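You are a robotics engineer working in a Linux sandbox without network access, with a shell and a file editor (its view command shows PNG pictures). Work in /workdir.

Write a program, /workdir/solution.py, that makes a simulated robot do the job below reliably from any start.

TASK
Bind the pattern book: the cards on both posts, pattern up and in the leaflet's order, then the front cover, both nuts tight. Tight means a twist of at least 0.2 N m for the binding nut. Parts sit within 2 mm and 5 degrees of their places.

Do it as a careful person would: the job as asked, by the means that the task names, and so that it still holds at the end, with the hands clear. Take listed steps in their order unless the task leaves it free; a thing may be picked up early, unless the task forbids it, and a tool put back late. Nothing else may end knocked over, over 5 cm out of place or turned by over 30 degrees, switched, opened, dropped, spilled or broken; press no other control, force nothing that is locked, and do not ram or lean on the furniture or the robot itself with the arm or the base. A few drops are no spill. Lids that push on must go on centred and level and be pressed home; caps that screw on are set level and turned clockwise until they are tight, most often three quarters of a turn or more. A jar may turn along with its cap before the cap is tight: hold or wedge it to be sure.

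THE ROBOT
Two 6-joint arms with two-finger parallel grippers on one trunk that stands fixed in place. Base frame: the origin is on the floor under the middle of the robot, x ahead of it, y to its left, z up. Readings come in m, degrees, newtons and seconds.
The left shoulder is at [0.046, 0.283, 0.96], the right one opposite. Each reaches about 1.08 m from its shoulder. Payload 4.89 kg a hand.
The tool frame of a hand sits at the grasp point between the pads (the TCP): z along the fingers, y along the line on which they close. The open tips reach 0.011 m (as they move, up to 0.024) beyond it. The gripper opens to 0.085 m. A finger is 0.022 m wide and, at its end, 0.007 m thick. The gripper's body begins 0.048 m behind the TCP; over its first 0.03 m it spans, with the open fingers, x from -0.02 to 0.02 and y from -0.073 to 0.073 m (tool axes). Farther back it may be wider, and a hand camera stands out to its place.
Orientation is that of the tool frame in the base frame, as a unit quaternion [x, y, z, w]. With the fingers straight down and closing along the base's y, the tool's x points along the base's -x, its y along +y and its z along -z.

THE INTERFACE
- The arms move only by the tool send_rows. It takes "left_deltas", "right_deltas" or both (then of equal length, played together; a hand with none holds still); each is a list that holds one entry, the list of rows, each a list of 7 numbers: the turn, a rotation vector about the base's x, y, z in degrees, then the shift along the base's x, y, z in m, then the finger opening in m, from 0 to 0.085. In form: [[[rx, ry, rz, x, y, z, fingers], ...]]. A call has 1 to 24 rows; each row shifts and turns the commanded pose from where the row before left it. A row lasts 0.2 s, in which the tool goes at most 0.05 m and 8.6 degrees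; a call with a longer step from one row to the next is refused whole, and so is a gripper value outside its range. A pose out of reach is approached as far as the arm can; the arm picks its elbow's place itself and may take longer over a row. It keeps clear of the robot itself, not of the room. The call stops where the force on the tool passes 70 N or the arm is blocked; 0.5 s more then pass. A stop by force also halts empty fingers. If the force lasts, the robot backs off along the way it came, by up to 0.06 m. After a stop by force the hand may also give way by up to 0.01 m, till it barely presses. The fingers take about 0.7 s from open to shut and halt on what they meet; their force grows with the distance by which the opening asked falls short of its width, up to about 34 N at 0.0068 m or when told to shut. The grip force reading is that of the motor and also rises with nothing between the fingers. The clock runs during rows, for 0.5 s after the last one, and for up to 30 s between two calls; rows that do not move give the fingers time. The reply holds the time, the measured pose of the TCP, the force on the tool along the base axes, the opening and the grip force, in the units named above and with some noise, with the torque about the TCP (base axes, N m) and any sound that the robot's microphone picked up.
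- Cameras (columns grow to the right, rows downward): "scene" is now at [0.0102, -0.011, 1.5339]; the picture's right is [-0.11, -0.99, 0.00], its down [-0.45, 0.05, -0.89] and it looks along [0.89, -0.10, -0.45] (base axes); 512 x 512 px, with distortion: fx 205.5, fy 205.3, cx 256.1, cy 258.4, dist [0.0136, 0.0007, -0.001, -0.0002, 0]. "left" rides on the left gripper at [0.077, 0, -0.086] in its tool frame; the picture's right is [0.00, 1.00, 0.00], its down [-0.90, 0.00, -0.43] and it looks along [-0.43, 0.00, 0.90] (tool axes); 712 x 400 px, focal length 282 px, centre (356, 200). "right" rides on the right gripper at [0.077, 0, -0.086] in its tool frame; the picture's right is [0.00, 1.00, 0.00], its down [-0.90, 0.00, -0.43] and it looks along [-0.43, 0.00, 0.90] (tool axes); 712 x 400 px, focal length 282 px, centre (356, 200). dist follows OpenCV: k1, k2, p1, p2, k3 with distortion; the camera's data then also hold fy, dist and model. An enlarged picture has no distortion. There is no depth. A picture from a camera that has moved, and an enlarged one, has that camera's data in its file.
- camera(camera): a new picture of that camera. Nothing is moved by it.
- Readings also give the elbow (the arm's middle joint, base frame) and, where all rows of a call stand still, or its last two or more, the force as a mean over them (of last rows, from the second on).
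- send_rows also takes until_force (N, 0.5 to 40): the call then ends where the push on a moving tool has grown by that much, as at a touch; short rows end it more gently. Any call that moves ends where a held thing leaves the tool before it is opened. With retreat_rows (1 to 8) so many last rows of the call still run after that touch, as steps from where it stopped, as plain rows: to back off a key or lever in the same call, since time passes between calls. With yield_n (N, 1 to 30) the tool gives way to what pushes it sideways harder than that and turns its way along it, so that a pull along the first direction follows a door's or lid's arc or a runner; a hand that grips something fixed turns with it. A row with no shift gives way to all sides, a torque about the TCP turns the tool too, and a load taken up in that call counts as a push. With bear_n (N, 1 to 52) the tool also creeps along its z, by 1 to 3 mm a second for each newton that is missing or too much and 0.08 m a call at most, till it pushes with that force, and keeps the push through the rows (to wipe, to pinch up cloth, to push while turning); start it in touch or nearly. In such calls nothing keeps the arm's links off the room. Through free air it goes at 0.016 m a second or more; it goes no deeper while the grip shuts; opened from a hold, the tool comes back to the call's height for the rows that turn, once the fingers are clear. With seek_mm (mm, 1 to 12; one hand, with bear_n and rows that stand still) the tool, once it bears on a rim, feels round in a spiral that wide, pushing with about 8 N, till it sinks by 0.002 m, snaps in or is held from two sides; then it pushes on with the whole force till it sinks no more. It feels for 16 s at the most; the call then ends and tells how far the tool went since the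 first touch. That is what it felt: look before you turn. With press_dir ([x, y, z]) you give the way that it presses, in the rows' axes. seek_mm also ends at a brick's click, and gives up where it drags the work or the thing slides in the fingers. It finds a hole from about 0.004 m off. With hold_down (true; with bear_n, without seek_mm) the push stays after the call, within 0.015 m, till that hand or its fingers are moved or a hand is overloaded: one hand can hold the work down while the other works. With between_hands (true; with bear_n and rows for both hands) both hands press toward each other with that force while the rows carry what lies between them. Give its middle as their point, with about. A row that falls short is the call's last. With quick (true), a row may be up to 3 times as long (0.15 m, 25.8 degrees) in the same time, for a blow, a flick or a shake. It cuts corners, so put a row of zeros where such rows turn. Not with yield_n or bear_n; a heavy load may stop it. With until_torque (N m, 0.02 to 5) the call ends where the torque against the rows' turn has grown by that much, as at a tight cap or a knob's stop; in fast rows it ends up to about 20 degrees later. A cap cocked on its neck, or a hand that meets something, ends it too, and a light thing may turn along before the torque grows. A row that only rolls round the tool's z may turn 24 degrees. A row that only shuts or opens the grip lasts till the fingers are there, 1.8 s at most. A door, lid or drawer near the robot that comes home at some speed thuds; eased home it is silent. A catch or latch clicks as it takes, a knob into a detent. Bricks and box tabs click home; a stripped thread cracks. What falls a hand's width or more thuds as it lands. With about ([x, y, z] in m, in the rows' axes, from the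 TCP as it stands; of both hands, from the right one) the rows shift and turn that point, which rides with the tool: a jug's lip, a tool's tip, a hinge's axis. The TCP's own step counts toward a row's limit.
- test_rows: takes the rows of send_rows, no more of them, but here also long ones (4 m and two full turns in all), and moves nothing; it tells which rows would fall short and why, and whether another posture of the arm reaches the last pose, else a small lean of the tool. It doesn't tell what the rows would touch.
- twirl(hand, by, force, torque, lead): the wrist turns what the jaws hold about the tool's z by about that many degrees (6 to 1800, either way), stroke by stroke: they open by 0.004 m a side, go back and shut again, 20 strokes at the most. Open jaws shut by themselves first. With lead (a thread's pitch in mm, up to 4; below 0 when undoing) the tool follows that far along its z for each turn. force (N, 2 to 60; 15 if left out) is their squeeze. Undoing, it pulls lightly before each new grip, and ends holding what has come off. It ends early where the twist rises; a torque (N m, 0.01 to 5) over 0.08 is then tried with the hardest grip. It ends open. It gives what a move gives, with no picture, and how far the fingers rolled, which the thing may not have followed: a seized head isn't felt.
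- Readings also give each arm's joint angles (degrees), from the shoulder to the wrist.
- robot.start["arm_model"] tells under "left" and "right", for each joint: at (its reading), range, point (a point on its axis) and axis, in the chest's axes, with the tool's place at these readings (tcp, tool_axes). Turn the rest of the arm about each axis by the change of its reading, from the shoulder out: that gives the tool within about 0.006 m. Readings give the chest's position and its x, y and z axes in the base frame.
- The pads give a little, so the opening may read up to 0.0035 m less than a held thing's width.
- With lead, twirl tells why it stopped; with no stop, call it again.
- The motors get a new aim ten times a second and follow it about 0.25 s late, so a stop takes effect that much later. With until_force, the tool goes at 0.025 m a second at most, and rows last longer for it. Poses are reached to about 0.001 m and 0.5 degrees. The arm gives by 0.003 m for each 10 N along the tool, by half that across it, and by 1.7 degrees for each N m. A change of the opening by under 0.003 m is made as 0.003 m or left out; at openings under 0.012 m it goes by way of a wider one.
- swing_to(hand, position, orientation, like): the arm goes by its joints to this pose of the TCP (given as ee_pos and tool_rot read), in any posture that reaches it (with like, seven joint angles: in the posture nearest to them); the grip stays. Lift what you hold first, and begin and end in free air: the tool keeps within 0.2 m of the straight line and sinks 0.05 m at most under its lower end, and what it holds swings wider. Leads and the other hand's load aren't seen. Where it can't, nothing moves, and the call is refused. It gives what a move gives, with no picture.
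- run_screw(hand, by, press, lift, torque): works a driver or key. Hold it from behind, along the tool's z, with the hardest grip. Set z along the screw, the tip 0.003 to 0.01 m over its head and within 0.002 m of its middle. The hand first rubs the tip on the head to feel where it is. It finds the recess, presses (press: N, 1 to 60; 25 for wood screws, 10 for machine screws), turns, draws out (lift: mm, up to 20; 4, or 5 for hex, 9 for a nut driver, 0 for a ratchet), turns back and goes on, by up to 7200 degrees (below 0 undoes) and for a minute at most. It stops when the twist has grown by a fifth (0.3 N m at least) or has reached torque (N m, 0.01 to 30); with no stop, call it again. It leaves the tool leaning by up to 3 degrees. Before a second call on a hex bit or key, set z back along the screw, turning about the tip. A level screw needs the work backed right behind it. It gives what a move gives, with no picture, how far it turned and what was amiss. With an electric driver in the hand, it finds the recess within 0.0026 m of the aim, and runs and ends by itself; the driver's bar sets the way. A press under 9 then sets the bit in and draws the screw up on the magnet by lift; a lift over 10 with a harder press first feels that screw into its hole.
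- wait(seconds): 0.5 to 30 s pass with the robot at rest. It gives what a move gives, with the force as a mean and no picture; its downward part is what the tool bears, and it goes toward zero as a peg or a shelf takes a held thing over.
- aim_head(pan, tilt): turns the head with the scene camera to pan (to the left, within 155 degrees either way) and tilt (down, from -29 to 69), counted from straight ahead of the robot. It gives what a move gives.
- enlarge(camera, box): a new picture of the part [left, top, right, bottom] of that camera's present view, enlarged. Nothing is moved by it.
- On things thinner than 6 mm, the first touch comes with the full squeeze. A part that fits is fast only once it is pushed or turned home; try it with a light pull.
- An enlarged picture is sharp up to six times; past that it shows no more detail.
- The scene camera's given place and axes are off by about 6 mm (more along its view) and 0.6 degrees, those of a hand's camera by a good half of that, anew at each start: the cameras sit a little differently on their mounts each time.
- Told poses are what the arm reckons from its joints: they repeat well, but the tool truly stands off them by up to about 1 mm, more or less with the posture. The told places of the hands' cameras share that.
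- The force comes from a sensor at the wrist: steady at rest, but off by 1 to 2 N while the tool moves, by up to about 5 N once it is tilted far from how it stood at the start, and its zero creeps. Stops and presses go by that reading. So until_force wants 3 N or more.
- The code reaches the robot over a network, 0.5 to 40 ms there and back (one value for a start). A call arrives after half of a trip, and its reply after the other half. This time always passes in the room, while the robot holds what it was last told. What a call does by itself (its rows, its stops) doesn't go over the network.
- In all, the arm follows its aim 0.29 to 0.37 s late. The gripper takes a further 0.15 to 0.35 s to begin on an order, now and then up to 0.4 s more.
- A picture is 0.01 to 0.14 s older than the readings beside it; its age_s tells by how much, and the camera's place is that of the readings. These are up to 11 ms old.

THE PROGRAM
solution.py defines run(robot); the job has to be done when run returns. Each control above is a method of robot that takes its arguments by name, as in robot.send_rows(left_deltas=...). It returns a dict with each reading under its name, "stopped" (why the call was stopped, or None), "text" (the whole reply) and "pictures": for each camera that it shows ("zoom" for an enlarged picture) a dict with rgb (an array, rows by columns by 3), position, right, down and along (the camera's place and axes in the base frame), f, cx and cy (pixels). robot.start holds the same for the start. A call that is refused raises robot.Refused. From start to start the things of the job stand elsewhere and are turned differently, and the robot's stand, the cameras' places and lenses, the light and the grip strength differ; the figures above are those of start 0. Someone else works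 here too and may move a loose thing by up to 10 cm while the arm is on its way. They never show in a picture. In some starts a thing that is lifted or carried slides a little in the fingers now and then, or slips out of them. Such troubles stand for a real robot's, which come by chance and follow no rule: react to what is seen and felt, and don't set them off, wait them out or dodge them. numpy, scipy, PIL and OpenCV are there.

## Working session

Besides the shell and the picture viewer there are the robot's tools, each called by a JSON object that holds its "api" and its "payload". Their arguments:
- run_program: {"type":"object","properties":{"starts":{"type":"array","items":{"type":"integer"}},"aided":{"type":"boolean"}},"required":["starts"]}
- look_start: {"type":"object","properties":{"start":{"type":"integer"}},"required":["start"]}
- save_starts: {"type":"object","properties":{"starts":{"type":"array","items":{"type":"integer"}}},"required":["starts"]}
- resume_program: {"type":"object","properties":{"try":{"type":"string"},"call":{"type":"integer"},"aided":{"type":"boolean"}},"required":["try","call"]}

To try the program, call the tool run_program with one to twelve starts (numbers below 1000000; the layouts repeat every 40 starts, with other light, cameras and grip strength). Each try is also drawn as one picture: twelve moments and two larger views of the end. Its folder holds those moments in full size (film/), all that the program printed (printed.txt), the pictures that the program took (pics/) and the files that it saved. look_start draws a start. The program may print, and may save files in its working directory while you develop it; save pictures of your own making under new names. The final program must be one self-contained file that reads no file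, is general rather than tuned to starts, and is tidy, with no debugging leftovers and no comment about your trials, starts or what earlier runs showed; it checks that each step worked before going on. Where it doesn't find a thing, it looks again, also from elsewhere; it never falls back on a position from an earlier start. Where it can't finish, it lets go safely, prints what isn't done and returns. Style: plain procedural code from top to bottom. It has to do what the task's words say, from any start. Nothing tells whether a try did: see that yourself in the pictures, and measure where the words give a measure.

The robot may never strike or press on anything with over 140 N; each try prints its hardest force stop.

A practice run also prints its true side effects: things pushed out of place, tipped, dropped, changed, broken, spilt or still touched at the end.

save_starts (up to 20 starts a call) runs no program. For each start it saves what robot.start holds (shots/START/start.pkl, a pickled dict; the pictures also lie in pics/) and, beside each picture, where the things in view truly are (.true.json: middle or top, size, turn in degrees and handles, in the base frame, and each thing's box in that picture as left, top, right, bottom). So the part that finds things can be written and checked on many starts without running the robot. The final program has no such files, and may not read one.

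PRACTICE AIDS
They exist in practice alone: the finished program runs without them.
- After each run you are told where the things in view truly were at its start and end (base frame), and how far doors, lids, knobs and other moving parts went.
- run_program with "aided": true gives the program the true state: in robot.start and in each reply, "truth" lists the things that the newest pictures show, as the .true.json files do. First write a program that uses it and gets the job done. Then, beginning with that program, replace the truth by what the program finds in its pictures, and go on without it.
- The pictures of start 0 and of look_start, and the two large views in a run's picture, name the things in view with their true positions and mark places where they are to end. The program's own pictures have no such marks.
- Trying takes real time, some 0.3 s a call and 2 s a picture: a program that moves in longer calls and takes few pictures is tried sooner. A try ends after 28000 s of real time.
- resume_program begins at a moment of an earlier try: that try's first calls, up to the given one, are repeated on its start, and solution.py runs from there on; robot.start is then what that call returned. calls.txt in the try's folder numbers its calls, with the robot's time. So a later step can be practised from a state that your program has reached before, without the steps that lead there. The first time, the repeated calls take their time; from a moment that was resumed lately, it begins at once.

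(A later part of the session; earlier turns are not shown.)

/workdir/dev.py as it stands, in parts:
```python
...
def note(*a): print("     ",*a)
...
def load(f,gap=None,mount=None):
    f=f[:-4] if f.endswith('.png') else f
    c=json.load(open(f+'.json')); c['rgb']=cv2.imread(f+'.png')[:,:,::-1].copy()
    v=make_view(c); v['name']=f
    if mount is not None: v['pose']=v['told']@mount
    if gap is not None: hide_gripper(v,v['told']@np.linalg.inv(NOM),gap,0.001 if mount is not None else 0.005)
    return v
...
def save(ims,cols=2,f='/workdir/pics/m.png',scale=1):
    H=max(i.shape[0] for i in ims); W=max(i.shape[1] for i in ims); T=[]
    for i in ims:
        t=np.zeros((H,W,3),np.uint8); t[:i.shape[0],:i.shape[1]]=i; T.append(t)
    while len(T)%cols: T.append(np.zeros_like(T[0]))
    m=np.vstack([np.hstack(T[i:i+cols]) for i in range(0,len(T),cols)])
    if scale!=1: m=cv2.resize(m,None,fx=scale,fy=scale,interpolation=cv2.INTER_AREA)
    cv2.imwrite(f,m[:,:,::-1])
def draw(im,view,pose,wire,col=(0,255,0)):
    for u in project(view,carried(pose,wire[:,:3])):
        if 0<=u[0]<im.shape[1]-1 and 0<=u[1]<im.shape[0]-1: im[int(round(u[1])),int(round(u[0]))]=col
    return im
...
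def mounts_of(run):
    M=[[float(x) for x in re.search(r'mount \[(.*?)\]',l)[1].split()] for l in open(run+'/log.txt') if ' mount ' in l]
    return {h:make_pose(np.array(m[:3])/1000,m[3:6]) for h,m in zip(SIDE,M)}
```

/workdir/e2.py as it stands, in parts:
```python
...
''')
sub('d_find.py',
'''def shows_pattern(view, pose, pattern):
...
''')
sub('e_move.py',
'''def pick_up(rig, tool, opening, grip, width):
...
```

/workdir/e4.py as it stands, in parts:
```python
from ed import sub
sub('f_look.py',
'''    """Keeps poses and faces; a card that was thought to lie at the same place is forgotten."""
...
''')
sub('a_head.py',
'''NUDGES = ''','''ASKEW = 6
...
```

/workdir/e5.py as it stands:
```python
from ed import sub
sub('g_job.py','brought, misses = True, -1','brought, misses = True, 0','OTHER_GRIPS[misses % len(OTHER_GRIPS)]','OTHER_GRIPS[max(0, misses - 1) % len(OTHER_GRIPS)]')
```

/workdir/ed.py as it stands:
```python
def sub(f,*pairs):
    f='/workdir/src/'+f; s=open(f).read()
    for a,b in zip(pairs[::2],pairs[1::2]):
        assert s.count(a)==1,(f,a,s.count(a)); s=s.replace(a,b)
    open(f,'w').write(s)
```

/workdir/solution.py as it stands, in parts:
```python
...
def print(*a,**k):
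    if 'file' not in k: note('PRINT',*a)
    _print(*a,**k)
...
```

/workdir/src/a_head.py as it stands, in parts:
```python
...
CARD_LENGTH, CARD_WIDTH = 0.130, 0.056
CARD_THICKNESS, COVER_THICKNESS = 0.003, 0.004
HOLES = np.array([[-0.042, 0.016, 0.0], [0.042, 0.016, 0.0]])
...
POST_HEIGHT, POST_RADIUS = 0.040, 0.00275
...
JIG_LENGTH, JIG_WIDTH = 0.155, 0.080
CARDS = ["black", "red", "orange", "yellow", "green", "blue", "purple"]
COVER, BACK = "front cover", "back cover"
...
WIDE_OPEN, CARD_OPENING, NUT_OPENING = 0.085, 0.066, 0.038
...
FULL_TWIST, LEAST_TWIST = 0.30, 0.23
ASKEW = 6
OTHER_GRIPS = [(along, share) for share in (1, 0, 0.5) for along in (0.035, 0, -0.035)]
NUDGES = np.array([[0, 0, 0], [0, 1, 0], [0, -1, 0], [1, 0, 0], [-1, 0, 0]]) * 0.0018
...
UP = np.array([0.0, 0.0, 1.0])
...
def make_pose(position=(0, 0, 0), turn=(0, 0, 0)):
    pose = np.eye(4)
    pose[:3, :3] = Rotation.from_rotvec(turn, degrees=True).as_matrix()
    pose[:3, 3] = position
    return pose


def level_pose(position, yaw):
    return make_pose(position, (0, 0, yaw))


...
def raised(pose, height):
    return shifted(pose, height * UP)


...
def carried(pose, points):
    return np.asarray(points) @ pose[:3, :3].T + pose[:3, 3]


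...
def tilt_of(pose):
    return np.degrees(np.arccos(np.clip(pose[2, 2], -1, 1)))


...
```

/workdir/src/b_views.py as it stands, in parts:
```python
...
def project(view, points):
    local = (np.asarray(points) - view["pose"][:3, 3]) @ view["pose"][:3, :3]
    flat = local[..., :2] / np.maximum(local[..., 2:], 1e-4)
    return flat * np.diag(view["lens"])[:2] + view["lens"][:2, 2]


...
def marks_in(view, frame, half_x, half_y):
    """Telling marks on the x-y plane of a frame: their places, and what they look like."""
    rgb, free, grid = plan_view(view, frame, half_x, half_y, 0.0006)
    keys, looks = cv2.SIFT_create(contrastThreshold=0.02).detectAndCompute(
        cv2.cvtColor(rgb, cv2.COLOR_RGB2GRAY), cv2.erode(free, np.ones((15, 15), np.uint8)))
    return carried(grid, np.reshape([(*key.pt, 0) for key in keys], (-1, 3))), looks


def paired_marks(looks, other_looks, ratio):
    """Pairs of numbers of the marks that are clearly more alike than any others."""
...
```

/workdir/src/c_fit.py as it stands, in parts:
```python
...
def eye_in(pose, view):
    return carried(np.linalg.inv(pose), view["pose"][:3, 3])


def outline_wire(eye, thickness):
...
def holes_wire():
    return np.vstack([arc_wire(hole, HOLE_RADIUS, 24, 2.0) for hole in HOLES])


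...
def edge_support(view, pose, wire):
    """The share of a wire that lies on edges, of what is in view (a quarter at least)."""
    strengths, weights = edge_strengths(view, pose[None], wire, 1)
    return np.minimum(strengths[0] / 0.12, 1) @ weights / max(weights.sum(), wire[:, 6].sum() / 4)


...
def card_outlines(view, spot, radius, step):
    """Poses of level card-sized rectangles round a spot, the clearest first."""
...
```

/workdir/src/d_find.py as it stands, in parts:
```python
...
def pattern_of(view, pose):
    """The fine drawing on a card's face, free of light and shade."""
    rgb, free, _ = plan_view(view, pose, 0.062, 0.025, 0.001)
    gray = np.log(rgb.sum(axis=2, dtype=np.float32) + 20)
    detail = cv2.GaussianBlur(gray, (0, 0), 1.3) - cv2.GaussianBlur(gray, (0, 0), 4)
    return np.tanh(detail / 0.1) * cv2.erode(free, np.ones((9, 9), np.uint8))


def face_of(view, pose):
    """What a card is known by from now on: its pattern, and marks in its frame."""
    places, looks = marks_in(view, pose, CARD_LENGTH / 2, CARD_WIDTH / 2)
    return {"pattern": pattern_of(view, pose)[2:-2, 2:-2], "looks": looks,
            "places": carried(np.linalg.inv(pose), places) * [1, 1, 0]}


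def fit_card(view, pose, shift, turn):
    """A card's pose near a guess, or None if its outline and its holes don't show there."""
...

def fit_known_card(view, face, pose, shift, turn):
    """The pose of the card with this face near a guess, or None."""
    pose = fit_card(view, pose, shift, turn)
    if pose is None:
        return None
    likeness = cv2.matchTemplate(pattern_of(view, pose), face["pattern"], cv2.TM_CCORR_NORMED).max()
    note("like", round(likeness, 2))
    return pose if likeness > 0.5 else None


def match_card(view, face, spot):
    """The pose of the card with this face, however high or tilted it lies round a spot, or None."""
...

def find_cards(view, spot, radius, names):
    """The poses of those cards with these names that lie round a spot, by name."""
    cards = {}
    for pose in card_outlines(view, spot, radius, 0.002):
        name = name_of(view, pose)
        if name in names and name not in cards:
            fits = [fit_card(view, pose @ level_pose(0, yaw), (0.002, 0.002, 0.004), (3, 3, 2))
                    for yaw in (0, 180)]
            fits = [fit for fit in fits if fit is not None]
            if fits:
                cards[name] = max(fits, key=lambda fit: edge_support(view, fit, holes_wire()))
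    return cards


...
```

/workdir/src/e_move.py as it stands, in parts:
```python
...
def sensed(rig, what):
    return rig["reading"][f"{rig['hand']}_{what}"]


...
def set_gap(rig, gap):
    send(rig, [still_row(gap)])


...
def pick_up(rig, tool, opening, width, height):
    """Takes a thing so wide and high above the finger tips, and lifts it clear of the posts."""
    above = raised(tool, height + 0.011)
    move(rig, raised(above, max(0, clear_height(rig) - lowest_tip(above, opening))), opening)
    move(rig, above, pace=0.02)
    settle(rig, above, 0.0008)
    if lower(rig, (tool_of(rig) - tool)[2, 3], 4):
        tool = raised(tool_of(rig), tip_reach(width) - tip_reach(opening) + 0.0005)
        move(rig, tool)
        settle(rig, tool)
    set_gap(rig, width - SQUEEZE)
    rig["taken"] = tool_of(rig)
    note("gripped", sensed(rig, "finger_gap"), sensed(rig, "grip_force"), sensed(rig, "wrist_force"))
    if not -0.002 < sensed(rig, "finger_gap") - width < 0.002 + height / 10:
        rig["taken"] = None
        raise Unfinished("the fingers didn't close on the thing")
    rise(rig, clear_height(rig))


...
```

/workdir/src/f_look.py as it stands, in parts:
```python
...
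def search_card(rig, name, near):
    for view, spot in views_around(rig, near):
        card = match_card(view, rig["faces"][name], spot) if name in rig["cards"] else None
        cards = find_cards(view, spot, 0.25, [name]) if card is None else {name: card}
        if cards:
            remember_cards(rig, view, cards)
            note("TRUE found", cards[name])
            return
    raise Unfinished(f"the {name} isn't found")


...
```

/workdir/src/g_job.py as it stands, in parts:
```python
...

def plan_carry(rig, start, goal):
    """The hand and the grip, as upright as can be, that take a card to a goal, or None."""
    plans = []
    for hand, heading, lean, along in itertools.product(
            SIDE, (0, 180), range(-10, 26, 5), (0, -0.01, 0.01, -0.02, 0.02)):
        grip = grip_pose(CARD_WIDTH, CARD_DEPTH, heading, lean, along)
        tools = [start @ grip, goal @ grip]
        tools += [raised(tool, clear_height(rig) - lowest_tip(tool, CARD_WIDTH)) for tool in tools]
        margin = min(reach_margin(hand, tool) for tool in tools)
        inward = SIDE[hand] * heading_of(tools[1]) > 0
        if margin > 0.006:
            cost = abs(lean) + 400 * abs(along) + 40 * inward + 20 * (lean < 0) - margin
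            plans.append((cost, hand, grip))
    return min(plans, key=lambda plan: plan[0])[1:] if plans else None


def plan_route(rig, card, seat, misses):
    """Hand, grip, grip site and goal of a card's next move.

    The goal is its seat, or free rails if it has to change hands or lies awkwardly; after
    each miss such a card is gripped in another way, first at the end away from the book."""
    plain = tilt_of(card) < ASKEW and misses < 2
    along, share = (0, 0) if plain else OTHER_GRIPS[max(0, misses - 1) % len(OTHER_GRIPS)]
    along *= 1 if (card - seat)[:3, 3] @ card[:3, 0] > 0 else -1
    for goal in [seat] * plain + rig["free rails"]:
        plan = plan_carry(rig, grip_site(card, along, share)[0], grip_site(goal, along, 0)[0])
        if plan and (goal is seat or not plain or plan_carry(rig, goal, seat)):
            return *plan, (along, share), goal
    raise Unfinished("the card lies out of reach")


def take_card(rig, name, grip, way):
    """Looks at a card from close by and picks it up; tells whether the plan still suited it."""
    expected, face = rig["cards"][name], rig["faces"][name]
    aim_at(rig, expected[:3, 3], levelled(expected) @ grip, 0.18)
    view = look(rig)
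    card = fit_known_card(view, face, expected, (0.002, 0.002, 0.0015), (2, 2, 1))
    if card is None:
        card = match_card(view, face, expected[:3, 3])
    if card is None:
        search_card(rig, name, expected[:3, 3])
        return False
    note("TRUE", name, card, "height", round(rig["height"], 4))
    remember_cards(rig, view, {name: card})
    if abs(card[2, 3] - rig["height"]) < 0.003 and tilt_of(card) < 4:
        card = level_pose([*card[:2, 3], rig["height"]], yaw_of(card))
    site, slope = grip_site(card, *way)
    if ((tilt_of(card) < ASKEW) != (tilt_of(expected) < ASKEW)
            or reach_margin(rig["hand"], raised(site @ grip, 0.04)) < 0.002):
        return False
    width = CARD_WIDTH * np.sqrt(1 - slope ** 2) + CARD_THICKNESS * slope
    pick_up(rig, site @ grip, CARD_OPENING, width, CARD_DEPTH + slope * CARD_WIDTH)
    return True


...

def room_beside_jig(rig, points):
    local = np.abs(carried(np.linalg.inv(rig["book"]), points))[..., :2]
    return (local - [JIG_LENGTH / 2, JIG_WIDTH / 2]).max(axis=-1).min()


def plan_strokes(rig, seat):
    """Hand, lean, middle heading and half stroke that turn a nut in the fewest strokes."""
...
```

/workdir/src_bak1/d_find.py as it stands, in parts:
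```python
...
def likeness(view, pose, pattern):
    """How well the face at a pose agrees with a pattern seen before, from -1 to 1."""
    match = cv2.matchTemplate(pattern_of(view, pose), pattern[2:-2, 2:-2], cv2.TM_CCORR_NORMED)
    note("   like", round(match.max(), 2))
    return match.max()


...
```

{"api": "run_program", "payload": {"starts": [55,43,62,67,73,74,75,76], "aided": true}}

```text
start 55: the program crashed; ended at 519 s after 327 calls; force stops 0; side effects: none; picture: runs/018_start55/film.png
truly, at the start (base frame, m): black pattern card middle [0.831, -0.035, 0.762], turned -90.0 degrees; purple pattern card middle [0.931, 0.455, 0.762], turned -90.0 degrees; blue pattern card middle [0.931, -0.195, 0.762], turned -90.0 degrees; green pattern card middle [0.831, 0.295, 0.762], turned -90.0 degrees; yellow pattern card middle [0.931, -0.035, 0.762], turned -90.0 degrees; orange pattern card middle [0.831, 0.455, 0.762], turned -90.0 degrees; red pattern card middle [0.931, 0.295, 0.762], turned -90.0 degrees; front cover middle [0.831, -0.195, 0.763], turned -90.0 degrees; binding nut middle [0.806, 0.17, 0.76], turned -90.0 degrees; binding nut middle [0.814, 0.1, 0.76], turned 89.0 degrees
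truly, at the end (base frame, m): black pattern card middle [0.9, 0.13, 0.766], turned -90.0 degrees; purple pattern card middle [0.9, 0.13, 0.769], turned -89.0 degrees; blue pattern card middle [0.9, 0.131, 0.772], turned -90.0 degrees; green pattern card middle [0.9, 0.131, 0.775], turned -90.0 degrees; orange pattern card middle [0.9, 0.131, 0.781], turned -90.0 degrees; red pattern card middle [0.9, 0.131, 0.784], turned -90.0 degrees; front cover middle [0.884, 0.096, 0.787], turned -95.0 degrees; binding nut middle [0.806, 0.17, 0.76], turned -90.0 degrees; binding nut middle [0.814, 0.1, 0.76], turned 89.0 degrees; back cover middle [0.9, 0.131, 0.783], turned -90.0 degrees; kit board middle [0.881, 0.13, 0.752], turned -90.0 degrees; leaflet middle [1.21, 0.134, 0.873], turned -99.0 degrees
blue: the left arm was stopped: injected drop
yellow: the right arm was stopped: injected drop
yellow: the left arm was stopped: injected drop
yellow: the left arm doesn't get to its place
front cover: the left arm was stopped: injected drop
Traceback (most recent call last):
  File "solution.py", line 1346, in run
    _run(_Spy(robot))
    ~~~~^^^^^^^^^^^^^
  File "solution.py", line 1298, in run
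    bind_card(rig, name, count * CARD_THICKNESS)
    ~~~~~~~~~^^^^^^^^^^^^^^^^^^^^^^^^^^^^^^^^^^^
  File "solution.py", line 1047, in bind_card
    hand, grip, way, goal = plan_route(rig, rig["cards"][name], seat, misses)
                            ~~~~~~~~~~^^^^^^^^^^^^^^^^^^^^^^^^^^^^^^^^^^^^^^^
  File "solution.py", line 936, in plan_route
    for goal in [seat] * plain + rig["free rails"]:
                ~~~~~~~^~~~~~~
TypeError: can't multiply sequence by non-int of type 'numpy.bool'

start 43: the program crashed; ended at 68 s after 37 calls; force stops 0; side effects: none; picture: runs/018_start43/film.png
truly, at the start (base frame, m): black pattern card middle [0.831, -0.085, 0.762], turned -90.0 degrees; purple pattern card middle [0.931, 0.405, 0.762], turned -90.0 degrees; blue pattern card middle [0.931, -0.245, 0.762], turned -90.0 degrees; green pattern card middle [0.831, 0.245, 0.762], turned -90.0 degrees; yellow pattern card middle [0.931, -0.085, 0.762], turned -90.0 degrees; orange pattern card middle [0.831, 0.405, 0.762], turned -90.0 degrees; red pattern card middle [0.931, 0.245, 0.762], turned -90.0 degrees; front cover middle [0.831, -0.245, 0.763], turned -90.0 degrees; binding nut middle [0.812, 0.133, 0.76], turned -117.0 degrees; binding nut middle [0.823, 0.032, 0.76], turned -13.0 degrees
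truly, at the end (base frame, m): black pattern card middle [0.831, -0.085, 0.762], turned -90.0 degrees; purple pattern card middle [0.931, 0.405, 0.762], turned -90.0 degrees; blue pattern card middle [0.931, -0.245, 0.762], turned -90.0 degrees; green pattern card middle [0.831, 0.245, 0.762], turned -90.0 degrees; yellow pattern card middle [0.931, -0.085, 0.762], turned -90.0 degrees; red pattern card middle [0.931, 0.245, 0.762], turned -90.0 degrees; front cover middle [0.831, -0.245, 0.763], turned -90.0 degrees; binding nut middle [0.812, 0.133, 0.76], turned -117.0 degrees; binding nut middle [0.823, 0.032, 0.76], turned -13.0 degrees; back cover middle [0.901, 0.08, 0.783], turned -90.0 degrees; kit board middle [0.881, 0.08, 0.752], turned -90.0 degrees; leaflet middle [1.175, 0.056, 0.873], turned -96.0 degrees
Traceback (most recent call last):
  File "solution.py", line 1346, in run
    _run(_Spy(robot))
    ~~~~^^^^^^^^^^^^^
  File "solution.py", line 1298, in run
    bind_card(rig, name, count * CARD_THICKNESS)
    ~~~~~~~~~^^^^^^^^^^^^^^^^^^^^^^^^^^^^^^^^^^^
  File "solution.py", line 1047, in bind_card
    hand, grip, way, goal = plan_route(rig, rig["cards"][name], seat, misses)
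                            ~~~~~~~~~~^^^^^^^^^^^^^^^^^^^^^^^^^^^^^^^^^^^^^^^
  File "solution.py", line 936, in plan_route
    for goal in [seat] * plain + rig["free rails"]:
                ~~~~~~~^~~~~~~
TypeError: can't multiply sequence by non-int of type 'numpy.bool'

start 62: the program crashed; ended at 235 s after 146 calls; force stops 0; side effects: none; picture: runs/018_start62/film.png
truly, at the start (base frame, m): black pattern card middle [0.731, -0.085, 0.762], turned -90.0 degrees; purple pattern card middle [0.831, 0.405, 0.762], turned -90.0 degrees; blue pattern card middle [0.831, -0.245, 0.762], turned -90.0 degrees; green pattern card middle [0.731, 0.245, 0.762], turned -90.0 degrees; yellow pattern card middle [0.831, -0.085, 0.762], turned -90.0 degrees; orange pattern card middle [0.731, 0.405, 0.762], turned -90.0 degrees; red pattern card middle [0.831, 0.245, 0.762], turned -90.0 degrees; front cover middle [0.731, -0.245, 0.763], turned -90.0 degrees; binding nut middle [0.706, 0.12, 0.76], turned -90.0 degrees; binding nut middle [0.706, 0.04, 0.76], turned -90.0 degrees; back cover middle [0.801, 0.08, 0.783], turned -90.0 degrees; kit board middle [0.781, 0.08, 0.752], turned -90.0 degrees
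truly, at the end (base frame, m): black pattern card middle [0.8, 0.08, 0.766], turned -90.0 degrees; purple pattern card middle [0.8, 0.08, 0.769], turned -90.0 degrees; blue pattern card middle [0.801, 0.079, 0.772], turned -90.0 degrees; green pattern card middle [0.801, 0.079, 0.775], turned -90.0 degrees; yellow pattern card middle [0.8, 0.08, 0.778], turned -90.0 degrees; orange pattern card middle [0.761, 0.28, 0.761], turned -88.0 degrees; red pattern card middle [0.831, 0.245, 0.762], turned -90.0 degrees; front cover middle [0.731, -0.245, 0.763], turned -90.0 degrees; binding nut middle [0.706, 0.12, 0.76], turned -90.0 degrees; binding nut middle [0.706, 0.04, 0.76], turned -90.0 degrees; back cover middle [0.801, 0.08, 0.783], turned -90.0 degrees; kit board middle [0.781, 0.08, 0.752], turned -90.0 degrees; leaflet middle [1.085, 0.177, 0.873], turned -93.0 degrees
orange: the left arm was stopped: injected drop
Traceback (most recent call last):
  File "solution.py", line 1346, in run
    _run(_Spy(robot))
    ~~~~^^^^^^^^^^^^^
  File "solution.py", line 1298, in run
    bind_card(rig, name, count * CARD_THICKNESS)
    ~~~~~~~~~^^^^^^^^^^^^^^^^^^^^^^^^^^^^^^^^^^^
  File "solution.py", line 1047, in bind_card
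    hand, grip, way, goal = plan_route(rig, rig["cards"][name], seat, misses)
                            ~~~~~~~~~~^^^^^^^^^^^^^^^^^^^^^^^^^^^^^^^^^^^^^^^
  File "solution.py", line 936, in plan_route
    for goal in [seat] * plain + rig["free rails"]:
                ~~~~~~~^~~~~~~
TypeError: can't multiply sequence by non-int of type 'numpy.bool'

start 67: the program ran to its end; ended at 817 s after 503 calls; force stops 1, the hardest at 70 N; side effects: none; picture: runs/018_start67/film.png
truly, at the start (base frame, m): black pattern card middle [0.781, 0.015, 0.762], turned -90.0 degrees; purple pattern card middle [0.881, 0.505, 0.762], turned -90.0 degrees; blue pattern card middle [0.881, -0.145, 0.762], turned -90.0 degrees; green pattern card middle [0.781, 0.345, 0.762], turned -90.0 degrees; yellow pattern card middle [0.881, 0.015, 0.762], turned -90.0 degrees; orange pattern card middle [0.781, 0.505, 0.762], turned -90.0 degrees; red pattern card middle [0.881, 0.345, 0.762], turned -90.0 degrees; front cover middle [0.781, -0.145, 0.763], turned -90.0 degrees; binding nut middle [0.756, 0.22, 0.76], turned -90.0 degrees; binding nut middle [0.756, 0.14, 0.76], turned -90.0 degrees; back cover middle [0.851, 0.18, 0.783], turned -90.0 degrees; kit board middle [0.831, 0.18, 0.752], turned -90.0 degrees
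truly, at the end (base frame, m): black pattern card middle [0.851, 0.18, 0.766], turned -91.0 degrees; purple pattern card middle [0.85, 0.18, 0.769], turned -91.0 degrees; blue pattern card middle [0.851, 0.181, 0.772], turned -91.0 degrees; green pattern card middle [0.851, 0.18, 0.775], turned -90.0 degrees; yellow pattern card middle [0.851, 0.18, 0.778], turned -90.0 degrees; orange pattern card middle [0.851, 0.18, 0.781], turned -90.0 degrees; red pattern card middle [0.851, 0.18, 0.784], turned -90.0 degrees; front cover middle [0.851, 0.18, 0.788], turned -90.0 degrees; binding nut middle [0.866, 0.138, 0.797], turned -122.0 degrees; binding nut middle [0.867, 0.222, 0.797], turned -116.0 degrees
black: the thing slipped out of the fingers
blue: the right arm was stopped: injected drop
blue: the right arm was stopped: injected drop
blue: the right arm was stopped: injected drop
blue: the left arm was stopped: injected drop
blue: the left arm doesn't get to its place
The book is bound: black, purple, blue, green, yellow, orange, red, front cover, both nuts tight.
time 816.9

start 73: the program crashed; ended at 317 s after 203 calls; force stops 0; side effects: none; picture: runs/018_start73/film.png
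truly, at the start (base frame, m): black pattern card middle [0.781, -0.135, 0.762], turned -90.0 degrees; purple pattern card middle [0.881, 0.355, 0.762], turned -90.0 degrees; blue pattern card middle [0.881, -0.295, 0.762], turned -90.0 degrees; green pattern card middle [0.781, 0.195, 0.762], turned -90.0 degrees; yellow pattern card middle [0.881, -0.135, 0.762], turned -90.0 degrees; orange pattern card middle [0.781, 0.355, 0.762], turned -90.0 degrees; red pattern card middle [0.881, 0.195, 0.762], turned -90.0 degrees; front cover middle [0.781, -0.295, 0.763], turned -90.0 degrees; binding nut middle [0.766, 0.088, 0.76], turned -32.0 degrees; binding nut middle [0.756, -0.01, 0.76], turned -90.0 degrees; back cover middle [0.851, 0.03, 0.783], turned -90.0 degrees; kit board middle [0.831, 0.03, 0.752], turned -90.0 degrees
truly, at the end (base frame, m): black pattern card middle [0.851, 0.03, 0.766], turned -90.0 degrees; purple pattern card middle [0.851, 0.03, 0.769], turned -89.0 degrees; blue pattern card middle [0.851, 0.03, 0.772], turned -91.0 degrees; green pattern card middle [0.851, 0.031, 0.775], turned -90.0 degrees; yellow pattern card middle [0.851, 0.03, 0.778], turned -90.0 degrees; orange pattern card middle [0.851, 0.03, 0.781], turned -90.0 degrees; red pattern card middle [0.851, 0.031, 0.784], turned -89.0 degrees; front cover middle [0.814, -0.152, 0.761], turned -91.0 degrees; binding nut middle [0.766, 0.088, 0.76], turned -32.0 degrees; binding nut middle [0.756, -0.01, 0.76], turned -90.0 degrees; back cover middle [0.851, 0.03, 0.783], turned -90.0 degrees; kit board middle [0.831, 0.03, 0.752], turned -90.0 degrees; leaflet middle [1.133, -0.057, 0.873], turned -81.0 degrees
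purple: the left arm was stopped: injected drop
front cover: the right arm was stopped: injected drop
Traceback (most recent call last):
  File "solution.py", line 1346, in run
    _run(_Spy(robot))
    ~~~~^^^^^^^^^^^^^
  File "solution.py", line 1298, in run
    bind_card(rig, name, count * CARD_THICKNESS)
    ~~~~~~~~~^^^^^^^^^^^^^^^^^^^^^^^^^^^^^^^^^^^
  File "solution.py", line 1047, in bind_card
    hand, grip, way, goal = plan_route(rig, rig["cards"][name], seat, misses)
                            ~~~~~~~~~~^^^^^^^^^^^^^^^^^^^^^^^^^^^^^^^^^^^^^^^
  File "solution.py", line 936, in plan_route
    for goal in [seat] * plain + rig["free rails"]:
                ~~~~~~~^~~~~~~
TypeError: can't multiply sequence by non-int of type 'numpy.bool'

start 74: the program crashed; ended at 129 s after 86 calls; force stops 0; side effects: none; picture: runs/018_start74/film.png
truly, at the start (base frame, m): black pattern card middle [0.731, -0.035, 0.762], turned -90.0 degrees; purple pattern card middle [0.831, 0.455, 0.762], turned -90.0 degrees; blue pattern card middle [0.831, -0.195, 0.762], turned -90.0 degrees; green pattern card middle [0.731, 0.295, 0.762], turned -90.0 degrees; yellow pattern card middle [0.831, -0.035, 0.762], turned -90.0 degrees; orange pattern card middle [0.731, 0.455, 0.762], turned -90.0 degrees; red pattern card middle [0.831, 0.295, 0.762], turned -90.0 degrees; front cover middle [0.731, -0.195, 0.763], turned -90.0 degrees; binding nut middle [0.706, 0.17, 0.76], turned -90.0 degrees; binding nut middle [0.715, 0.11, 0.76], turned -14.0 degrees; back cover middle [0.801, 0.13, 0.783], turned -90.0 degrees; kit board middle [0.781, 0.13, 0.752], turned -90.0 degrees
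truly, at the end (base frame, m): black pattern card middle [0.801, 0.13, 0.766], turned -90.0 degrees; purple pattern card middle [0.801, 0.146, 0.79], turned -90.0 degrees; blue pattern card middle [0.831, -0.195, 0.762], turned -90.0 degrees; green pattern card middle [0.731, 0.295, 0.762], turned -90.0 degrees; yellow pattern card middle [0.831, -0.035, 0.762], turned -90.0 degrees; orange pattern card middle [0.731, 0.455, 0.762], turned -90.0 degrees; red pattern card middle [0.831, 0.295, 0.762], turned -90.0 degrees; front cover middle [0.731, -0.195, 0.763], turned -90.0 degrees; binding nut middle [0.706, 0.17, 0.76], turned -90.0 degrees; binding nut middle [0.715, 0.11, 0.76], turned -14.0 degrees; back cover middle [0.801, 0.13, 0.783], turned -90.0 degrees; kit board middle [0.781, 0.13, 0.752], turned -90.0 degrees; leaflet middle [1.104, 0.196, 0.873], turned -76.0 degrees
purple: the left arm was stopped: injected drop
Traceback (most recent call last):
  File "solution.py", line 1346, in run
    _run(_Spy(robot))
    ~~~~^^^^^^^^^^^^^
  File "solution.py", line 1298, in run
    bind_card(rig, name, count * CARD_THICKNESS)
    ~~~~~~~~~^^^^^^^^^^^^^^^^^^^^^^^^^^^^^^^^^^^
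  File "solution.py", line 1047, in bind_card
    hand, grip, way, goal = plan_route(rig, rig["cards"][name], seat, misses)
                            ~~~~~~~~~~^^^^^^^^^^^^^^^^^^^^^^^^^^^^^^^^^^^^^^^
  File "solution.py", line 936, in plan_route
    for goal in [seat] * plain + rig["free rails"]:
                ~~~~~~~^~~~~~~
TypeError: can't multiply sequence by non-int of type 'numpy.bool'

start 75: the program ran to its end; ended at 780 s after 465 calls; force stops 0; side effects: none; picture: runs/018_start75/film.png
truly, at the start (base frame, m): black pattern card middle [0.731, -0.085, 0.762], turned -90.0 degrees; purple pattern card middle [0.831, 0.405, 0.762], turned -90.0 degrees; blue pattern card middle [0.831, -0.245, 0.762], turned -90.0 degrees; green pattern card middle [0.731, 0.245, 0.762], turned -90.0 degrees; yellow pattern card middle [0.831, -0.085, 0.762], turned -90.0 degrees; orange pattern card middle [0.731, 0.405, 0.762], turned -90.0 degrees; red pattern card middle [0.831, 0.245, 0.762], turned -90.0 degrees; front cover middle [0.731, -0.245, 0.763], turned -90.0 degrees; binding nut middle [0.706, 0.12, 0.76], turned -90.0 degrees; binding nut middle [0.694, 0.043, 0.76], turned 85.0 degrees; back cover middle [0.801, 0.08, 0.783], turned -90.0 degrees; kit board middle [0.781, 0.08, 0.752], turned -90.0 degrees
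truly, at the end (base frame, m): black pattern card middle [0.8, 0.08, 0.766], turned -91.0 degrees; purple pattern card middle [0.801, 0.08, 0.769], turned -90.0 degrees; blue pattern card middle [0.801, 0.079, 0.772], turned -90.0 degrees; green pattern card middle [0.801, 0.079, 0.775], turned -90.0 degrees; yellow pattern card middle [0.801, 0.08, 0.778], turned -91.0 degrees; orange pattern card middle [0.8, 0.08, 0.781], turned -91.0 degrees; red pattern card middle [0.801, 0.08, 0.784], turned -91.0 degrees; front cover middle [0.801, 0.08, 0.788], turned -91.0 degrees; binding nut middle [0.816, 0.037, 0.797], turned -137.0 degrees; binding nut middle [0.817, 0.121, 0.797], turned 57.0 degrees
blue: the right arm was stopped: injected drop
green: the left arm was stopped: injected drop
orange: the left arm was stopped: injected drop
nut: the left arm was stopped: injected drop
The book is bound: black, purple, blue, green, yellow, orange, red, front cover, both nuts tight.
time 779.8

start 76: the program ran to its end; ended at 862 s after 522 calls; force stops 0; side effects: none; picture: runs/018_start76/film.png
truly, at the start (base frame, m): black pattern card middle [0.731, -0.185, 0.762], turned -90.0 degrees; purple pattern card middle [0.831, 0.305, 0.762], turned -90.0 degrees; blue pattern card middle [0.831, -0.345, 0.762], turned -90.0 degrees; green pattern card middle [0.731, 0.145, 0.762], turned -90.0 degrees; yellow pattern card middle [0.831, -0.185, 0.762], turned -90.0 degrees; orange pattern card middle [0.731, 0.305, 0.762], turned -90.0 degrees; red pattern card middle [0.831, 0.145, 0.762], turned -90.0 degrees; front cover middle [0.731, -0.345, 0.763], turned -90.0 degrees; binding nut middle [0.703, 0.001, 0.76], turned -90.0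 degrees; binding nut middle [0.706, -0.06, 0.76], turned -90.0 degrees; kit board middle [0.781, -0.02, 0.752], turned -90.0 degrees; back cover middle [0.801, -0.02, 0.783], turned -90.0 degrees
truly, at the end (base frame, m): black pattern card middle [0.801, -0.02, 0.766], turned -91.0 degrees; purple pattern card middle [0.802, -0.02, 0.769], turned -91.0 degrees; blue pattern card middle [0.802, -0.021, 0.772], turned -90.0 degrees; green pattern card middle [0.801, -0.02, 0.775], turned -90.0 degrees; yellow pattern card middle [0.801, -0.021, 0.778], turned -90.0 degrees; orange pattern card middle [0.801, -0.021, 0.781], turned -90.0 degrees; red pattern card middle [0.802, -0.021, 0.784], turned -90.0 degrees; front cover middle [0.802, -0.02, 0.788], turned -91.0 degrees; binding nut middle [0.817, -0.063, 0.797], turned -79.0 degrees; binding nut middle [0.817, 0.021, 0.797], turned -132.0 degrees
black: the right arm was stopped: injected drop
black: the right arm was stopped: injected drop
blue: the right arm was stopped: injected drop
blue: the right arm was stopped: stopped in row 5 (right hand): the held thing left the tool; the commanded pose is now the measured one
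nut: the left arm was stopped: injected drop
nut: the right arm was stopped: injected drop
The book is bound: black, purple, blue, green, yellow, orange, red, front cover, both nuts tight.
time 861.9
```

```bash
cd /workdir && python3 - <<'EOF'
from ed import sub
sub('g_job.py','for goal in [seat] * plain + rig["free rails"]:','for goal in ([seat] if plain else []) + rig["free rails"]:')
EOF
for s in 67 55; do echo == $s; grep -v '   name\|   card\|label\|book\| like' runs/018_start$s/log.txt | grep -B14 -A8 'get to its place' | cut -c1-210; done; echo; grep -v '   name\|   card\|label\|book\| like' runs/018_start76/log.txt | grep -B7 -A4 'held thing left' | cut -c1-200 | head -14; head -c 0 /dev/null; grep -n 'card \[' runs/018_start43/log.txt | tail -22 | awk '$(NF-2)>3' | cut -c1-90
```

```text
== 67
 123  176.1 plan blue right rails (0, 0) [0.    0.    0.011] 0
 125  178.1 TRUE blue blue p err [0.9 0.2 0.6] yaw 0.5 tilt 0.5/0 height 0.7642
 129  185.6 gripped 0.056 17.2 [0.1, -0.5, 0.5]
 135  196.6 plan blue left seat (0, 0) [0.    0.    0.011] 0
 140  205.3 TRUE blue blue p err [-0.3  0.6  0.3] yaw -0.6 tilt 0.3/0 height 0.7642
 144  211.8 gripped 0.056 16.9 [0.4, 0.1, 0.7]
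 149  217.5 INJECTED at [0.85  0.181 0.835] [('purple', [0.85, 0.179, 0.769], -90.0, 0), ('blue p', [0.831, 0.134, 0.772], -89.0, 0)]
 149  217.5 PRINT blue: the left arm was stopped: injected drop
 150  218.7 plan blue left seat (0, 0) [0.    0.    0.011] 0
 154  224.0 match 254 28 1
 156  227.9 match 254 89 50
 156  227.9 TRUE found blue p err [ 0.7  1.1 -2.8] yaw -0.2 tilt 1.2/0
 156  227.9 plan blue left seat (0, 0) [0.    0.    0.011] 0
 160  234.8 TRUE blue blue p err [-0.5  0.6 -0.1] yaw -0.5 tilt 0.8/0 height 0.7642
 166  243.8 PRINT blue: the left arm doesn't get to its place
 167  244.7 STOP stopped in row 1 (left hand): the force on the tool passed its limit at 70 N (the readings are from after the stop); the commanded pose is now the measured one
 168  246.0 plan blue right rails (0, 1) [ 0.015 -0.     0.013] 15
 171  253.3 TRUE blue blue p err [ 1.5 -0.5  1.1] yaw 0.0 tilt 0.4/0 height 0.7642
 175  260.6 gripped 0.056 17.4 [0.9, -0.1, 3.3]
 182  272.3 plan blue right rails (0, 0) [0.    0.    0.011] 0
 184  274.1 TRUE blue blue p err [ 1.6 -0.6  0.3] yaw 0.6 tilt 0.2/0 height 0.7642
 188  280.1 gripped 0.056 16.6 [0.1, -0.2, 0.7]
 194  291.1 plan blue left seat (0, 0) [0.    0.    0.011] 0
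== 55
 162  258.4 match 115 41 18
 162  258.4 TRUE yellow yellow err [0.8 0.3 1.5] yaw 0.1 tilt 0.5/0 height 0.7658
 166  265.5 gripped 0.056 17.6 [1.5, 0.5, -0.8]
 172  276.1 plan yellow left seat (0, 0) [0.    0.    0.011] 0
 177  285.6 TRUE yellow yellow err [-0.4  1.2 -0.5] yaw 0.1 tilt 0.5/0 height 0.7658
 181  291.9 gripped 0.056 18.2 [-0.7, -0.4, 0.3]
 186  299.4 INJECTED at [0.901 0.132 0.838] [('green ', [0.9, 0.131, 0.775], -91.0, 0), ('yellow', [0.878, 0.078, 0.778], -90.0, 0)]
 186  299.4 PRINT yellow: the left arm was stopped: injected drop
 187  300.7 plan yellow left seat (0, 0) [0.    0.    0.011] 0
 191  305.9 match 175 16 5
 193  309.9 match 175 58 49
 193  309.9 TRUE found yellow err [ 0.1  0.8 -1.6] yaw 0.1 tilt 0.8/0
 193  309.9 plan yellow left seat (0, 0) [0.    0.    0.011] 0
 197  316.6 TRUE yellow yellow err [ 0.3  0.5 -0.5] yaw 0.0 tilt 0.6/0 height 0.7658
 203  324.4 PRINT yellow: the left arm doesn't get to its place
 205  327.0 plan yellow right rails (0, 1) [ 0.018 -0.     0.014] 25
 208  334.4 TRUE yellow yellow err [ 1.5 -0.5  2.2] yaw 0.1 tilt 0.6/0 height 0.7658
 212  341.4 gripped 0.056 18.3 [1.4, 0.9, -0.4]
 218  351.7 plan yellow right rails (0, 0) [ 0.018 -0.     0.014] 25
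 220  354.2 TRUE yellow yellow err [ 1.6 -0.5  2.2] yaw 0.5 tilt 0.3/0 height 0.7658
 224  360.4 gripped 0.056 17.8 [1.4, 0.5, -0.6]
 230  371.7 plan yellow left seat (0, 0) [0.    0.    0.011] 0
 235  382.7 TRUE yellow yellow err [ 0.1  1.  -0.1] yaw 0.2 tilt 0.7/0 height 0.7658

 119  187.3 gripped 0.0562 18.4 [0.4, 0.1, 0.3]
 124  192.7 INJECTED at [ 0.815 -0.183  0.837] [('blue p', [0.821, -0.231, 0.765], -90.0, 0), ('yellow', [0.831, -0.185, 0.762], -90.0, 0)]
 124  192.7 PRINT blue: the right arm was stopped: injected drop
 125  193.8 plan blue right seat (0, 0) [0.    0.    0.011] 0
 129  199.8 match 284 110 71
 129  199.8 TRUE blue blue p err [-1.3 -0.   1.4] yaw 0.1 tilt 0.6/0 height 0.7651
 134  209.7 gripped 0.0562 17.7 [0.4, 0.4, 0.5]
 136  212.7 STOP stopped in row 5 (right hand): the held thing left the tool; the commanded pose is now the measured one
 136  212.7 PRINT blue: the right arm was stopped: stopped in row 5 (right hand): the held thing left the tool; the commanded pose is now the measured one
 137  213.7 plan blue right seat (0, 0) [0.    0.    0.011] 0
 141  218.6 match 318 152 119
 141  218.6 TRUE blue blue p err [-1.3  0.5  0.2] yaw 0.3 tilt 3.8/4 height 0.7651
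 146  226.6 gripped 0.0562 17.7 [1.8, 0.2, 3.9]
54:  26   42.1    card [ 0.8867 -0.2467  0.7626] -90.2 4.2 0.56 0.4
74:  35   63.9    card [ 0.83   -0.0977  0.7706] -90.8 3.3 0.62 0.34
77:  37   68.0    card [ 0.8265 -0.086   0.7662] -87.9 14.5 0.96 0.68
```

```bash
cd /workdir && sed -n '38,80p' runs/018_start43/log.txt | grep -v 'name board\|label' | cut -c1-110; cat > t12.py <<'EOF'
from dev import *
import dev
R='runs/018_start43'; M=mounts_of(R)
F=sorted(glob.glob(R+'/pics/*_right.png')); v=load(F[4],0.085,M['right']); dev.note=lambda *a:None
C=find_cards(v,[0.88,-0.12,0.7655],0.3,CARDS+[COVER]); im=v['rgb'].copy()
for n,p in C.items(): draw(im,v,p,np.vstack([outline_wire(eye_in(p,v),0.003),holes_wire()]))
w=load(sorted(glob.glob(R+'/pics/*_left.png'))[-2],0.085,M['left'])
save([cv2.resize(im[:200,200:556],None,fx=2,fy=2),w['rgb']])
EOF
python3 t12.py
```

```text
  26   42.1    card [ 0.9305 -0.2464  0.7649] 89.5 1.5 0.98 0.38
  26   42.1    name yellow orange [0.2 2.5]
  26   42.1    card [ 0.9309 -0.0864  0.7642] -89.7 1.4 0.99 1.0
  26   42.1    card [ 0.9307 -0.0864  0.7638] 90.3 1.4 0.99 0.1
  26   42.1    name black front cover [0.2 2.8]
  26   42.1    card [ 0.8283 -0.0915  0.7742] -90.2 2.1 0.97 0.77
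  26   42.1    card [ 0.8282 -0.092   0.7743] 89.8 1.3 0.97 0.11
  26   42.1    name front cover board [0.4 1.9]
  26   42.1    card [ 0.83   -0.2473  0.7676] -89.4 2.0 0.98 0.72
  26   42.1    card [ 0.8302 -0.2469  0.7676] 90.2 1.7 0.99 0.27
  26   42.1    name front cover board [0.1 1.6]
  26   42.1    name front cover board [0.8 1.4]
  26   42.1    name orange yellow [1.  2.1]
  26   42.1    card [ 0.8867 -0.2467  0.7626] -90.2 4.2 0.56 0.4
  26   42.1    card [ 0.8869 -0.2472  0.7632] 89.8 2.6 0.56 0.12
  26   42.1    name black front cover [0.4 2.6]
  26   42.1    name blue purple [1.3 4. ]
  26   42.1    name yellow board [1.1 1.8]
  28   50.2    name front cover board [0.4 1.6]
  28   50.2    card [0.901  0.0786 0.7659] -89.9 1.4 0.94 0.7
  28   50.2    card [0.901  0.0785 0.7657] 90.3 1.9 0.94 0.03
  30   54.2    book [0.9006 0.0786 0.7661] -89.47 0.96
  30   54.2 plan black left seat (0, 0) [-0.002  0.     0.012] 5
  33   61.8    book [0.9013 0.0802 0.7642] -89.83 0.86
  35   63.9    card [ 0.83   -0.0977  0.7706] -90.8 3.3 0.62 0.34
  35   63.9 match 56 10 5
  37   68.0 match 56 12 7
  37   68.0    card [ 0.8265 -0.086   0.7662] -87.9 14.5 0.96 0.68
  37   68.0 like 0.79
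  37   68.0 TRUE found black  err [-4.5 -1.   2.7] yaw 2.1 tilt 14.5/0
```

```bash
cd /workdir && cat > e6.py <<'EOF'
from ed import sub
s=open('/workdir/src/d_find.py').read()
a=s.index('def fit_known_card('); b=s.index('def find_cards(')
s=s[:a]+'''def likeness(view, face, pose):
    return cv2.matchTemplate(pattern_of(view, pose), face["pattern"], cv2.TM_CCORR_NORMED).max()


def fit_known_card(view, face, pose, shift, turn):
    """The pose of the card with this face near a guess, or None."""
    pose = fit_card(view, pose, shift, turn)
    note("like", pose is not None and round(likeness(view, face, pose), 2))
    return pose if pose is not None and likeness(view, face, pose) > 0.5 else None


def poses_by_marks(view, face, spot):
    """The pose, if any, in which a face's marks show round a spot, however high or tilted."""
    places, looks = marks_in(view, make_pose(spot), 0.25, 0.25)
    pairs = np.array(paired_marks(face["looks"], looks, 0.85))
    if len(pairs) < 8:
        return []
    points, pixels = face["places"][pairs[:, 0]], project(view, places[pairs[:, 1]])
    agree = cv2.findHomography(points[:, :2] * 1000, pixels, cv2.RANSAC, 2.0)[1].ravel() > 0
    note("match", len(face["places"]), len(pairs), agree.sum())
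    if len(np.unique(pairs[agree, 1])) < 7:
        return []
    solved, turn, shift = cv2.solvePnP(points[agree], pixels[agree], view["lens"], None,
                                       flags=cv2.SOLVEPNP_IPPE)
    if not solved or not np.isfinite([turn, shift]).all():
        return []
    return [view["pose"] @ make_pose(shift.ravel(), np.degrees(turn.ravel()))]


def both_ways(poses):
    return [pose @ level_pose(0, yaw) for pose in poses for yaw in (0, 180)]


def best_fit(view, cards):
    """Of some poses for a card, or Nones, the one that suits the picture best, or None."""
    def support(card):
        wires = outline_wire(eye_in(card, view), CARD_THICKNESS), holes_wire()
        return sum(edge_support(view, card, wire) for wire in wires) - tilt_of(card) / 200

    return max((card for card in cards if card is not None), key=support, default=None)


def find_known_card(view, face, spot):
    """The pose of the card with this face round a spot, or None."""
    outlines = sorted(both_ways(card_outlines(view, spot, 0.25, 0.002)),
                      key=lambda pose: -likeness(view, face, pose))
    return best_fit(view, [fit_known_card(view, face, pose, (0.003, 0.003, 0.005), (5, 4, 2))
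                           for pose in outlines[:3] + poses_by_marks(view, face, spot)])


'''+s[b:]
open('/workdir/src/d_find.py','w').write(s)
sub('d_find.py',
'''            fits = [fit_card(view, pose @ level_pose(0, yaw), (0.002, 0.002, 0.004), (3, 3, 2))
                    for yaw in (0, 180)]
            fits = [fit for fit in fits if fit is not None]
            if fits:
                cards[name] = max(fits, key=lambda fit: edge_support(view, fit, holes_wire()))
''','''            card = best_fit(view, [fit_card(view, guess, (0.002, 0.002, 0.0025), (2, 2, 2))
                                   for guess in both_ways([pose])])
            if card is not None:
                cards[name] = card
''')
sub('f_look.py','card = match_card(view, rig["faces"][name], spot) if name in rig["cards"] else None','card = find_known_card(view, rig["faces"][name], spot) if name in rig["cards"] else None')
sub('g_job.py','card = match_card(view, face, expected[:3, 3])','card = find_known_card(view, face, expected[:3, 3])',
'''def plan_carry(''','''def clear_of_posts(rig, tool):
    """Whether the opened fingers, at a pose, stay off the posts."""
    along, across, _ = np.abs(carried(np.linalg.inv(tool) @ rig["book"], HOLES + POST_HEIGHT * UP)).T
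    return not any((along < 0.025) & (across > CARD_WIDTH / 2 - 0.004) & (across < 0.075))


def plan_carry(''',
'        if margin > 0.006:\n','        if margin > 0.006 and clear_of_posts(rig, tools[0]):\n',
'''    plain = tilt_of(card) < ASKEW and misses < 2
''','''    plain = lies_plainly(rig, card) and misses < 2
''',
'''def plan_route(''','''def lies_plainly(rig, card):
    """Whether a card lies level and beside the book, not on it."""
    return tilt_of(card) < 6 and room_beside_jig(rig, card[:3, 3]) > 0.03


def plan_route(''',
'''    if ((tilt_of(card) < ASKEW) != (tilt_of(expected) < ASKEW)
''','''    if (lies_plainly(rig, card) != lies_plainly(rig, expected)
            or not clear_of_posts(rig, site @ grip)
''',
'''def room_beside_jig(rig, points):
    local = np.abs(carried(np.linalg.inv(rig["book"]), points))[..., :2]
    return (local - [JIG_LENGTH / 2, JIG_WIDTH / 2]).max(axis=-1).min()


''','',
'''def clear_of_posts(''','''def room_beside_jig(rig, points):
    local = np.abs(carried(np.linalg.inv(rig["book"]), points))[..., :2]
    return (local - [JIG_LENGTH / 2, JIG_WIDTH / 2]).max(axis=-1).min()


def clear_of_posts(''')
sub('a_head.py','ASKEW = 6\n','')
sub('e_move.py','''    rig["taken"] = None
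    set_gap(rig, min(WIDE_OPEN, sensed(rig, "finger_gap") + 0.011))
''','''    """Opens no wider than the fingers came down, and rises."""
    rig["taken"] = None
    set_gap(rig, min(gap for gap in (NUT_OPENING, CARD_OPENING, WIDE_OPEN) if gap >= rig["gap"]))
''')
EOF
python3 e6.py; cat > t12.py <<'EOF'
from dev import *
import dev
R='runs/018_start43'; M=mounts_of(R); n0=dev.note
F=sorted(glob.glob(R+'/pics/*_right.png')); v=load(F[4],0.085,M['right']); dev.note=lambda *a:None
C=find_cards(v,[0.88,-0.12,0.7655],0.3,CARDS+[COVER]); print({n:p[:3,3] for n,p in C.items()})
face=face_of(v,level_pose([0.8283,-0.0915,0.7742],-90.2)); dev.note=n0
w=load(sorted(glob.glob(R+'/pics/*_left.png'))[-2],0.085,M['left']); t=time.time()
print(find_known_card(w,face,np.array([0.8283,-0.0915,0.7742]))[:3,3],time.time()-t)
rig={'book':level_pose([0.801,0.13,0.765],-90),'height':0.764,'free rails':[level_pose([0.831,0.455,0.764],-90),level_pose([0.731,-0.035,0.764],-90)]}
seat=raised(rig['book'],0.006)
for card in (level_pose([0.801,0.146,0.79],-90)@make_pose(0,(35,0,0)), level_pose([0.785,0.093,0.789],-92),level_pose([0.831,0.455,0.764],-90),level_pose([0.76,0.3,0.762],-90)@make_pose(0,(-14,3,0))):
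  print()
  for m in range(0,10,1):
    try: h,g,way,goal=plan_route(rig,card,seat,m); print(m,h[0],way,round(g[0,3],3),round(180-tilt_of(g)),goal is seat,end=' | ')
    except Unfinished as e: print(m,'no',end=' | ')
EOF
python3 t12.py; python3 -m pyflakes --version 2>&1 | head -1
```

```text
{'blue': array([ 0.9304, -0.2466,  0.7652]), 'yellow': array([ 0.9307, -0.0865,  0.7647]), 'black': array([ 0.8285, -0.0912,  0.7733]), 'front cover': array([ 0.83  , -0.2473,  0.7673])}
      match 65 17 8
         card [ 0.8311 -0.1096  0.765 ] -88.9 4.2 0.69 0.26
      like False
         card [ 0.8302 -0.2074  0.7739] 90.0 3.0 0.84 0.45
      like 0.03
         card [ 0.9645 -0.1156  0.7707] -176.9 6.3 0.48 0.2
      like False
         card [ 0.8313 -0.0837  0.7711] -89.1 10.9 0.9 0.8
      like 0.77
[ 0.8313 -0.0837  0.7711] 1.9061830043792725

0 l (-0.035, 1) 0.0 0 False | 1 l (-0.035, 1) 0.0 0 False | 2 l (0, 1) 0.0 0 False | 3 l (0.035, 1) 0.0 0 False | 4 l (-0.035, 0) 0.0 0 False | 5 l (0, 0) 0.0 0 False | 6 l (0.035, 0) 0.0 0 False | 7 l (-0.035, 0.5) 0.0 0 False | 8 l (0, 0.5) 0.0 0 False | 9 l (0.035, 0.5) 0.0 0 False | 
0 l (0.035, 1) 0.0 0 False | 1 l (0.035, 1) 0.0 0 False | 2 l (0, 1) -0.022 5 False | 3 l (-0.035, 1) 0.0 0 False | 4 l (0.035, 0) 0.0 0 False | 5 l (0, 0) -0.022 5 False | 6 l (-0.035, 0) 0.0 0 False | 7 l (0.035, 0.5) 0.0 0 False | 8 l (0, 0.5) -0.022 5 False | 9 l (-0.035, 0.5) 0.0 0 False | 
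0 l (0, 0) 0.0 0 True | 1 l (0, 0) 0.0 0 True | 2 l (0, 1) 0.0 0 False | 3 l (0.035, 1) 0.0 0 False | 4 l (-0.035, 0) 0.0 0 False | 5 l (0, 0) 0.0 0 False | 6 l (0.035, 0) 0.0 0 False | 7 l (-0.035, 0.5) 0.0 0 False | 8 l (0, 0.5) 0.0 0 False | 9 l (0.035, 0.5) 0.0 0 False | 
0 l (-0.035, 1) 0.0 0 False | 1 l (-0.035, 1) 0.0 0 False | 2 l (0, 1) 0.0 0 False | 3 l (0.035, 1) 0.0 0 False | 4 l (-0.035, 0) 0.0 0 False | 5 l (0, 0) 0.0 0 False | 6 l (0.035, 0) 0.0 0 False | 7 l (-0.035, 0.5) 0.0 0 False | 8 l (0, 0.5) 0.0 0 False | 9 l (0.035, 0.5) 0.0 0 False | 
python3.13: No module named pyflakes
```

```bash
cd /workdir && cat > t12.py <<'EOF'
from dev import *
import dev
R='runs/018_start43'; M=mounts_of(R); dev.note=lambda *a:None
F=sorted(glob.glob(R+'/pics/*_right.png')); v=load(F[4],0.085,M['right'])
tr=level_pose([0.831,-0.085,0.764],-90)
im=v['rgb'].copy(); draw(im,v,tr,np.vstack([outline_wire(eye_in(tr,v),0.003),holes_wire()]))
L=sorted(glob.glob(R+'/pics/*_left.png'))
w=load(L[-2],0.085,M['left']); jm=w['rgb'].copy(); draw(jm,w,tr,np.vstack([outline_wire(eye_in(tr,w),0.003),holes_wire()]))
save([cv2.resize(im[:133,370:607],None,fx=3,fy=3),jm])
EOF
python3 t12.py
```

```text
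(no output)
```

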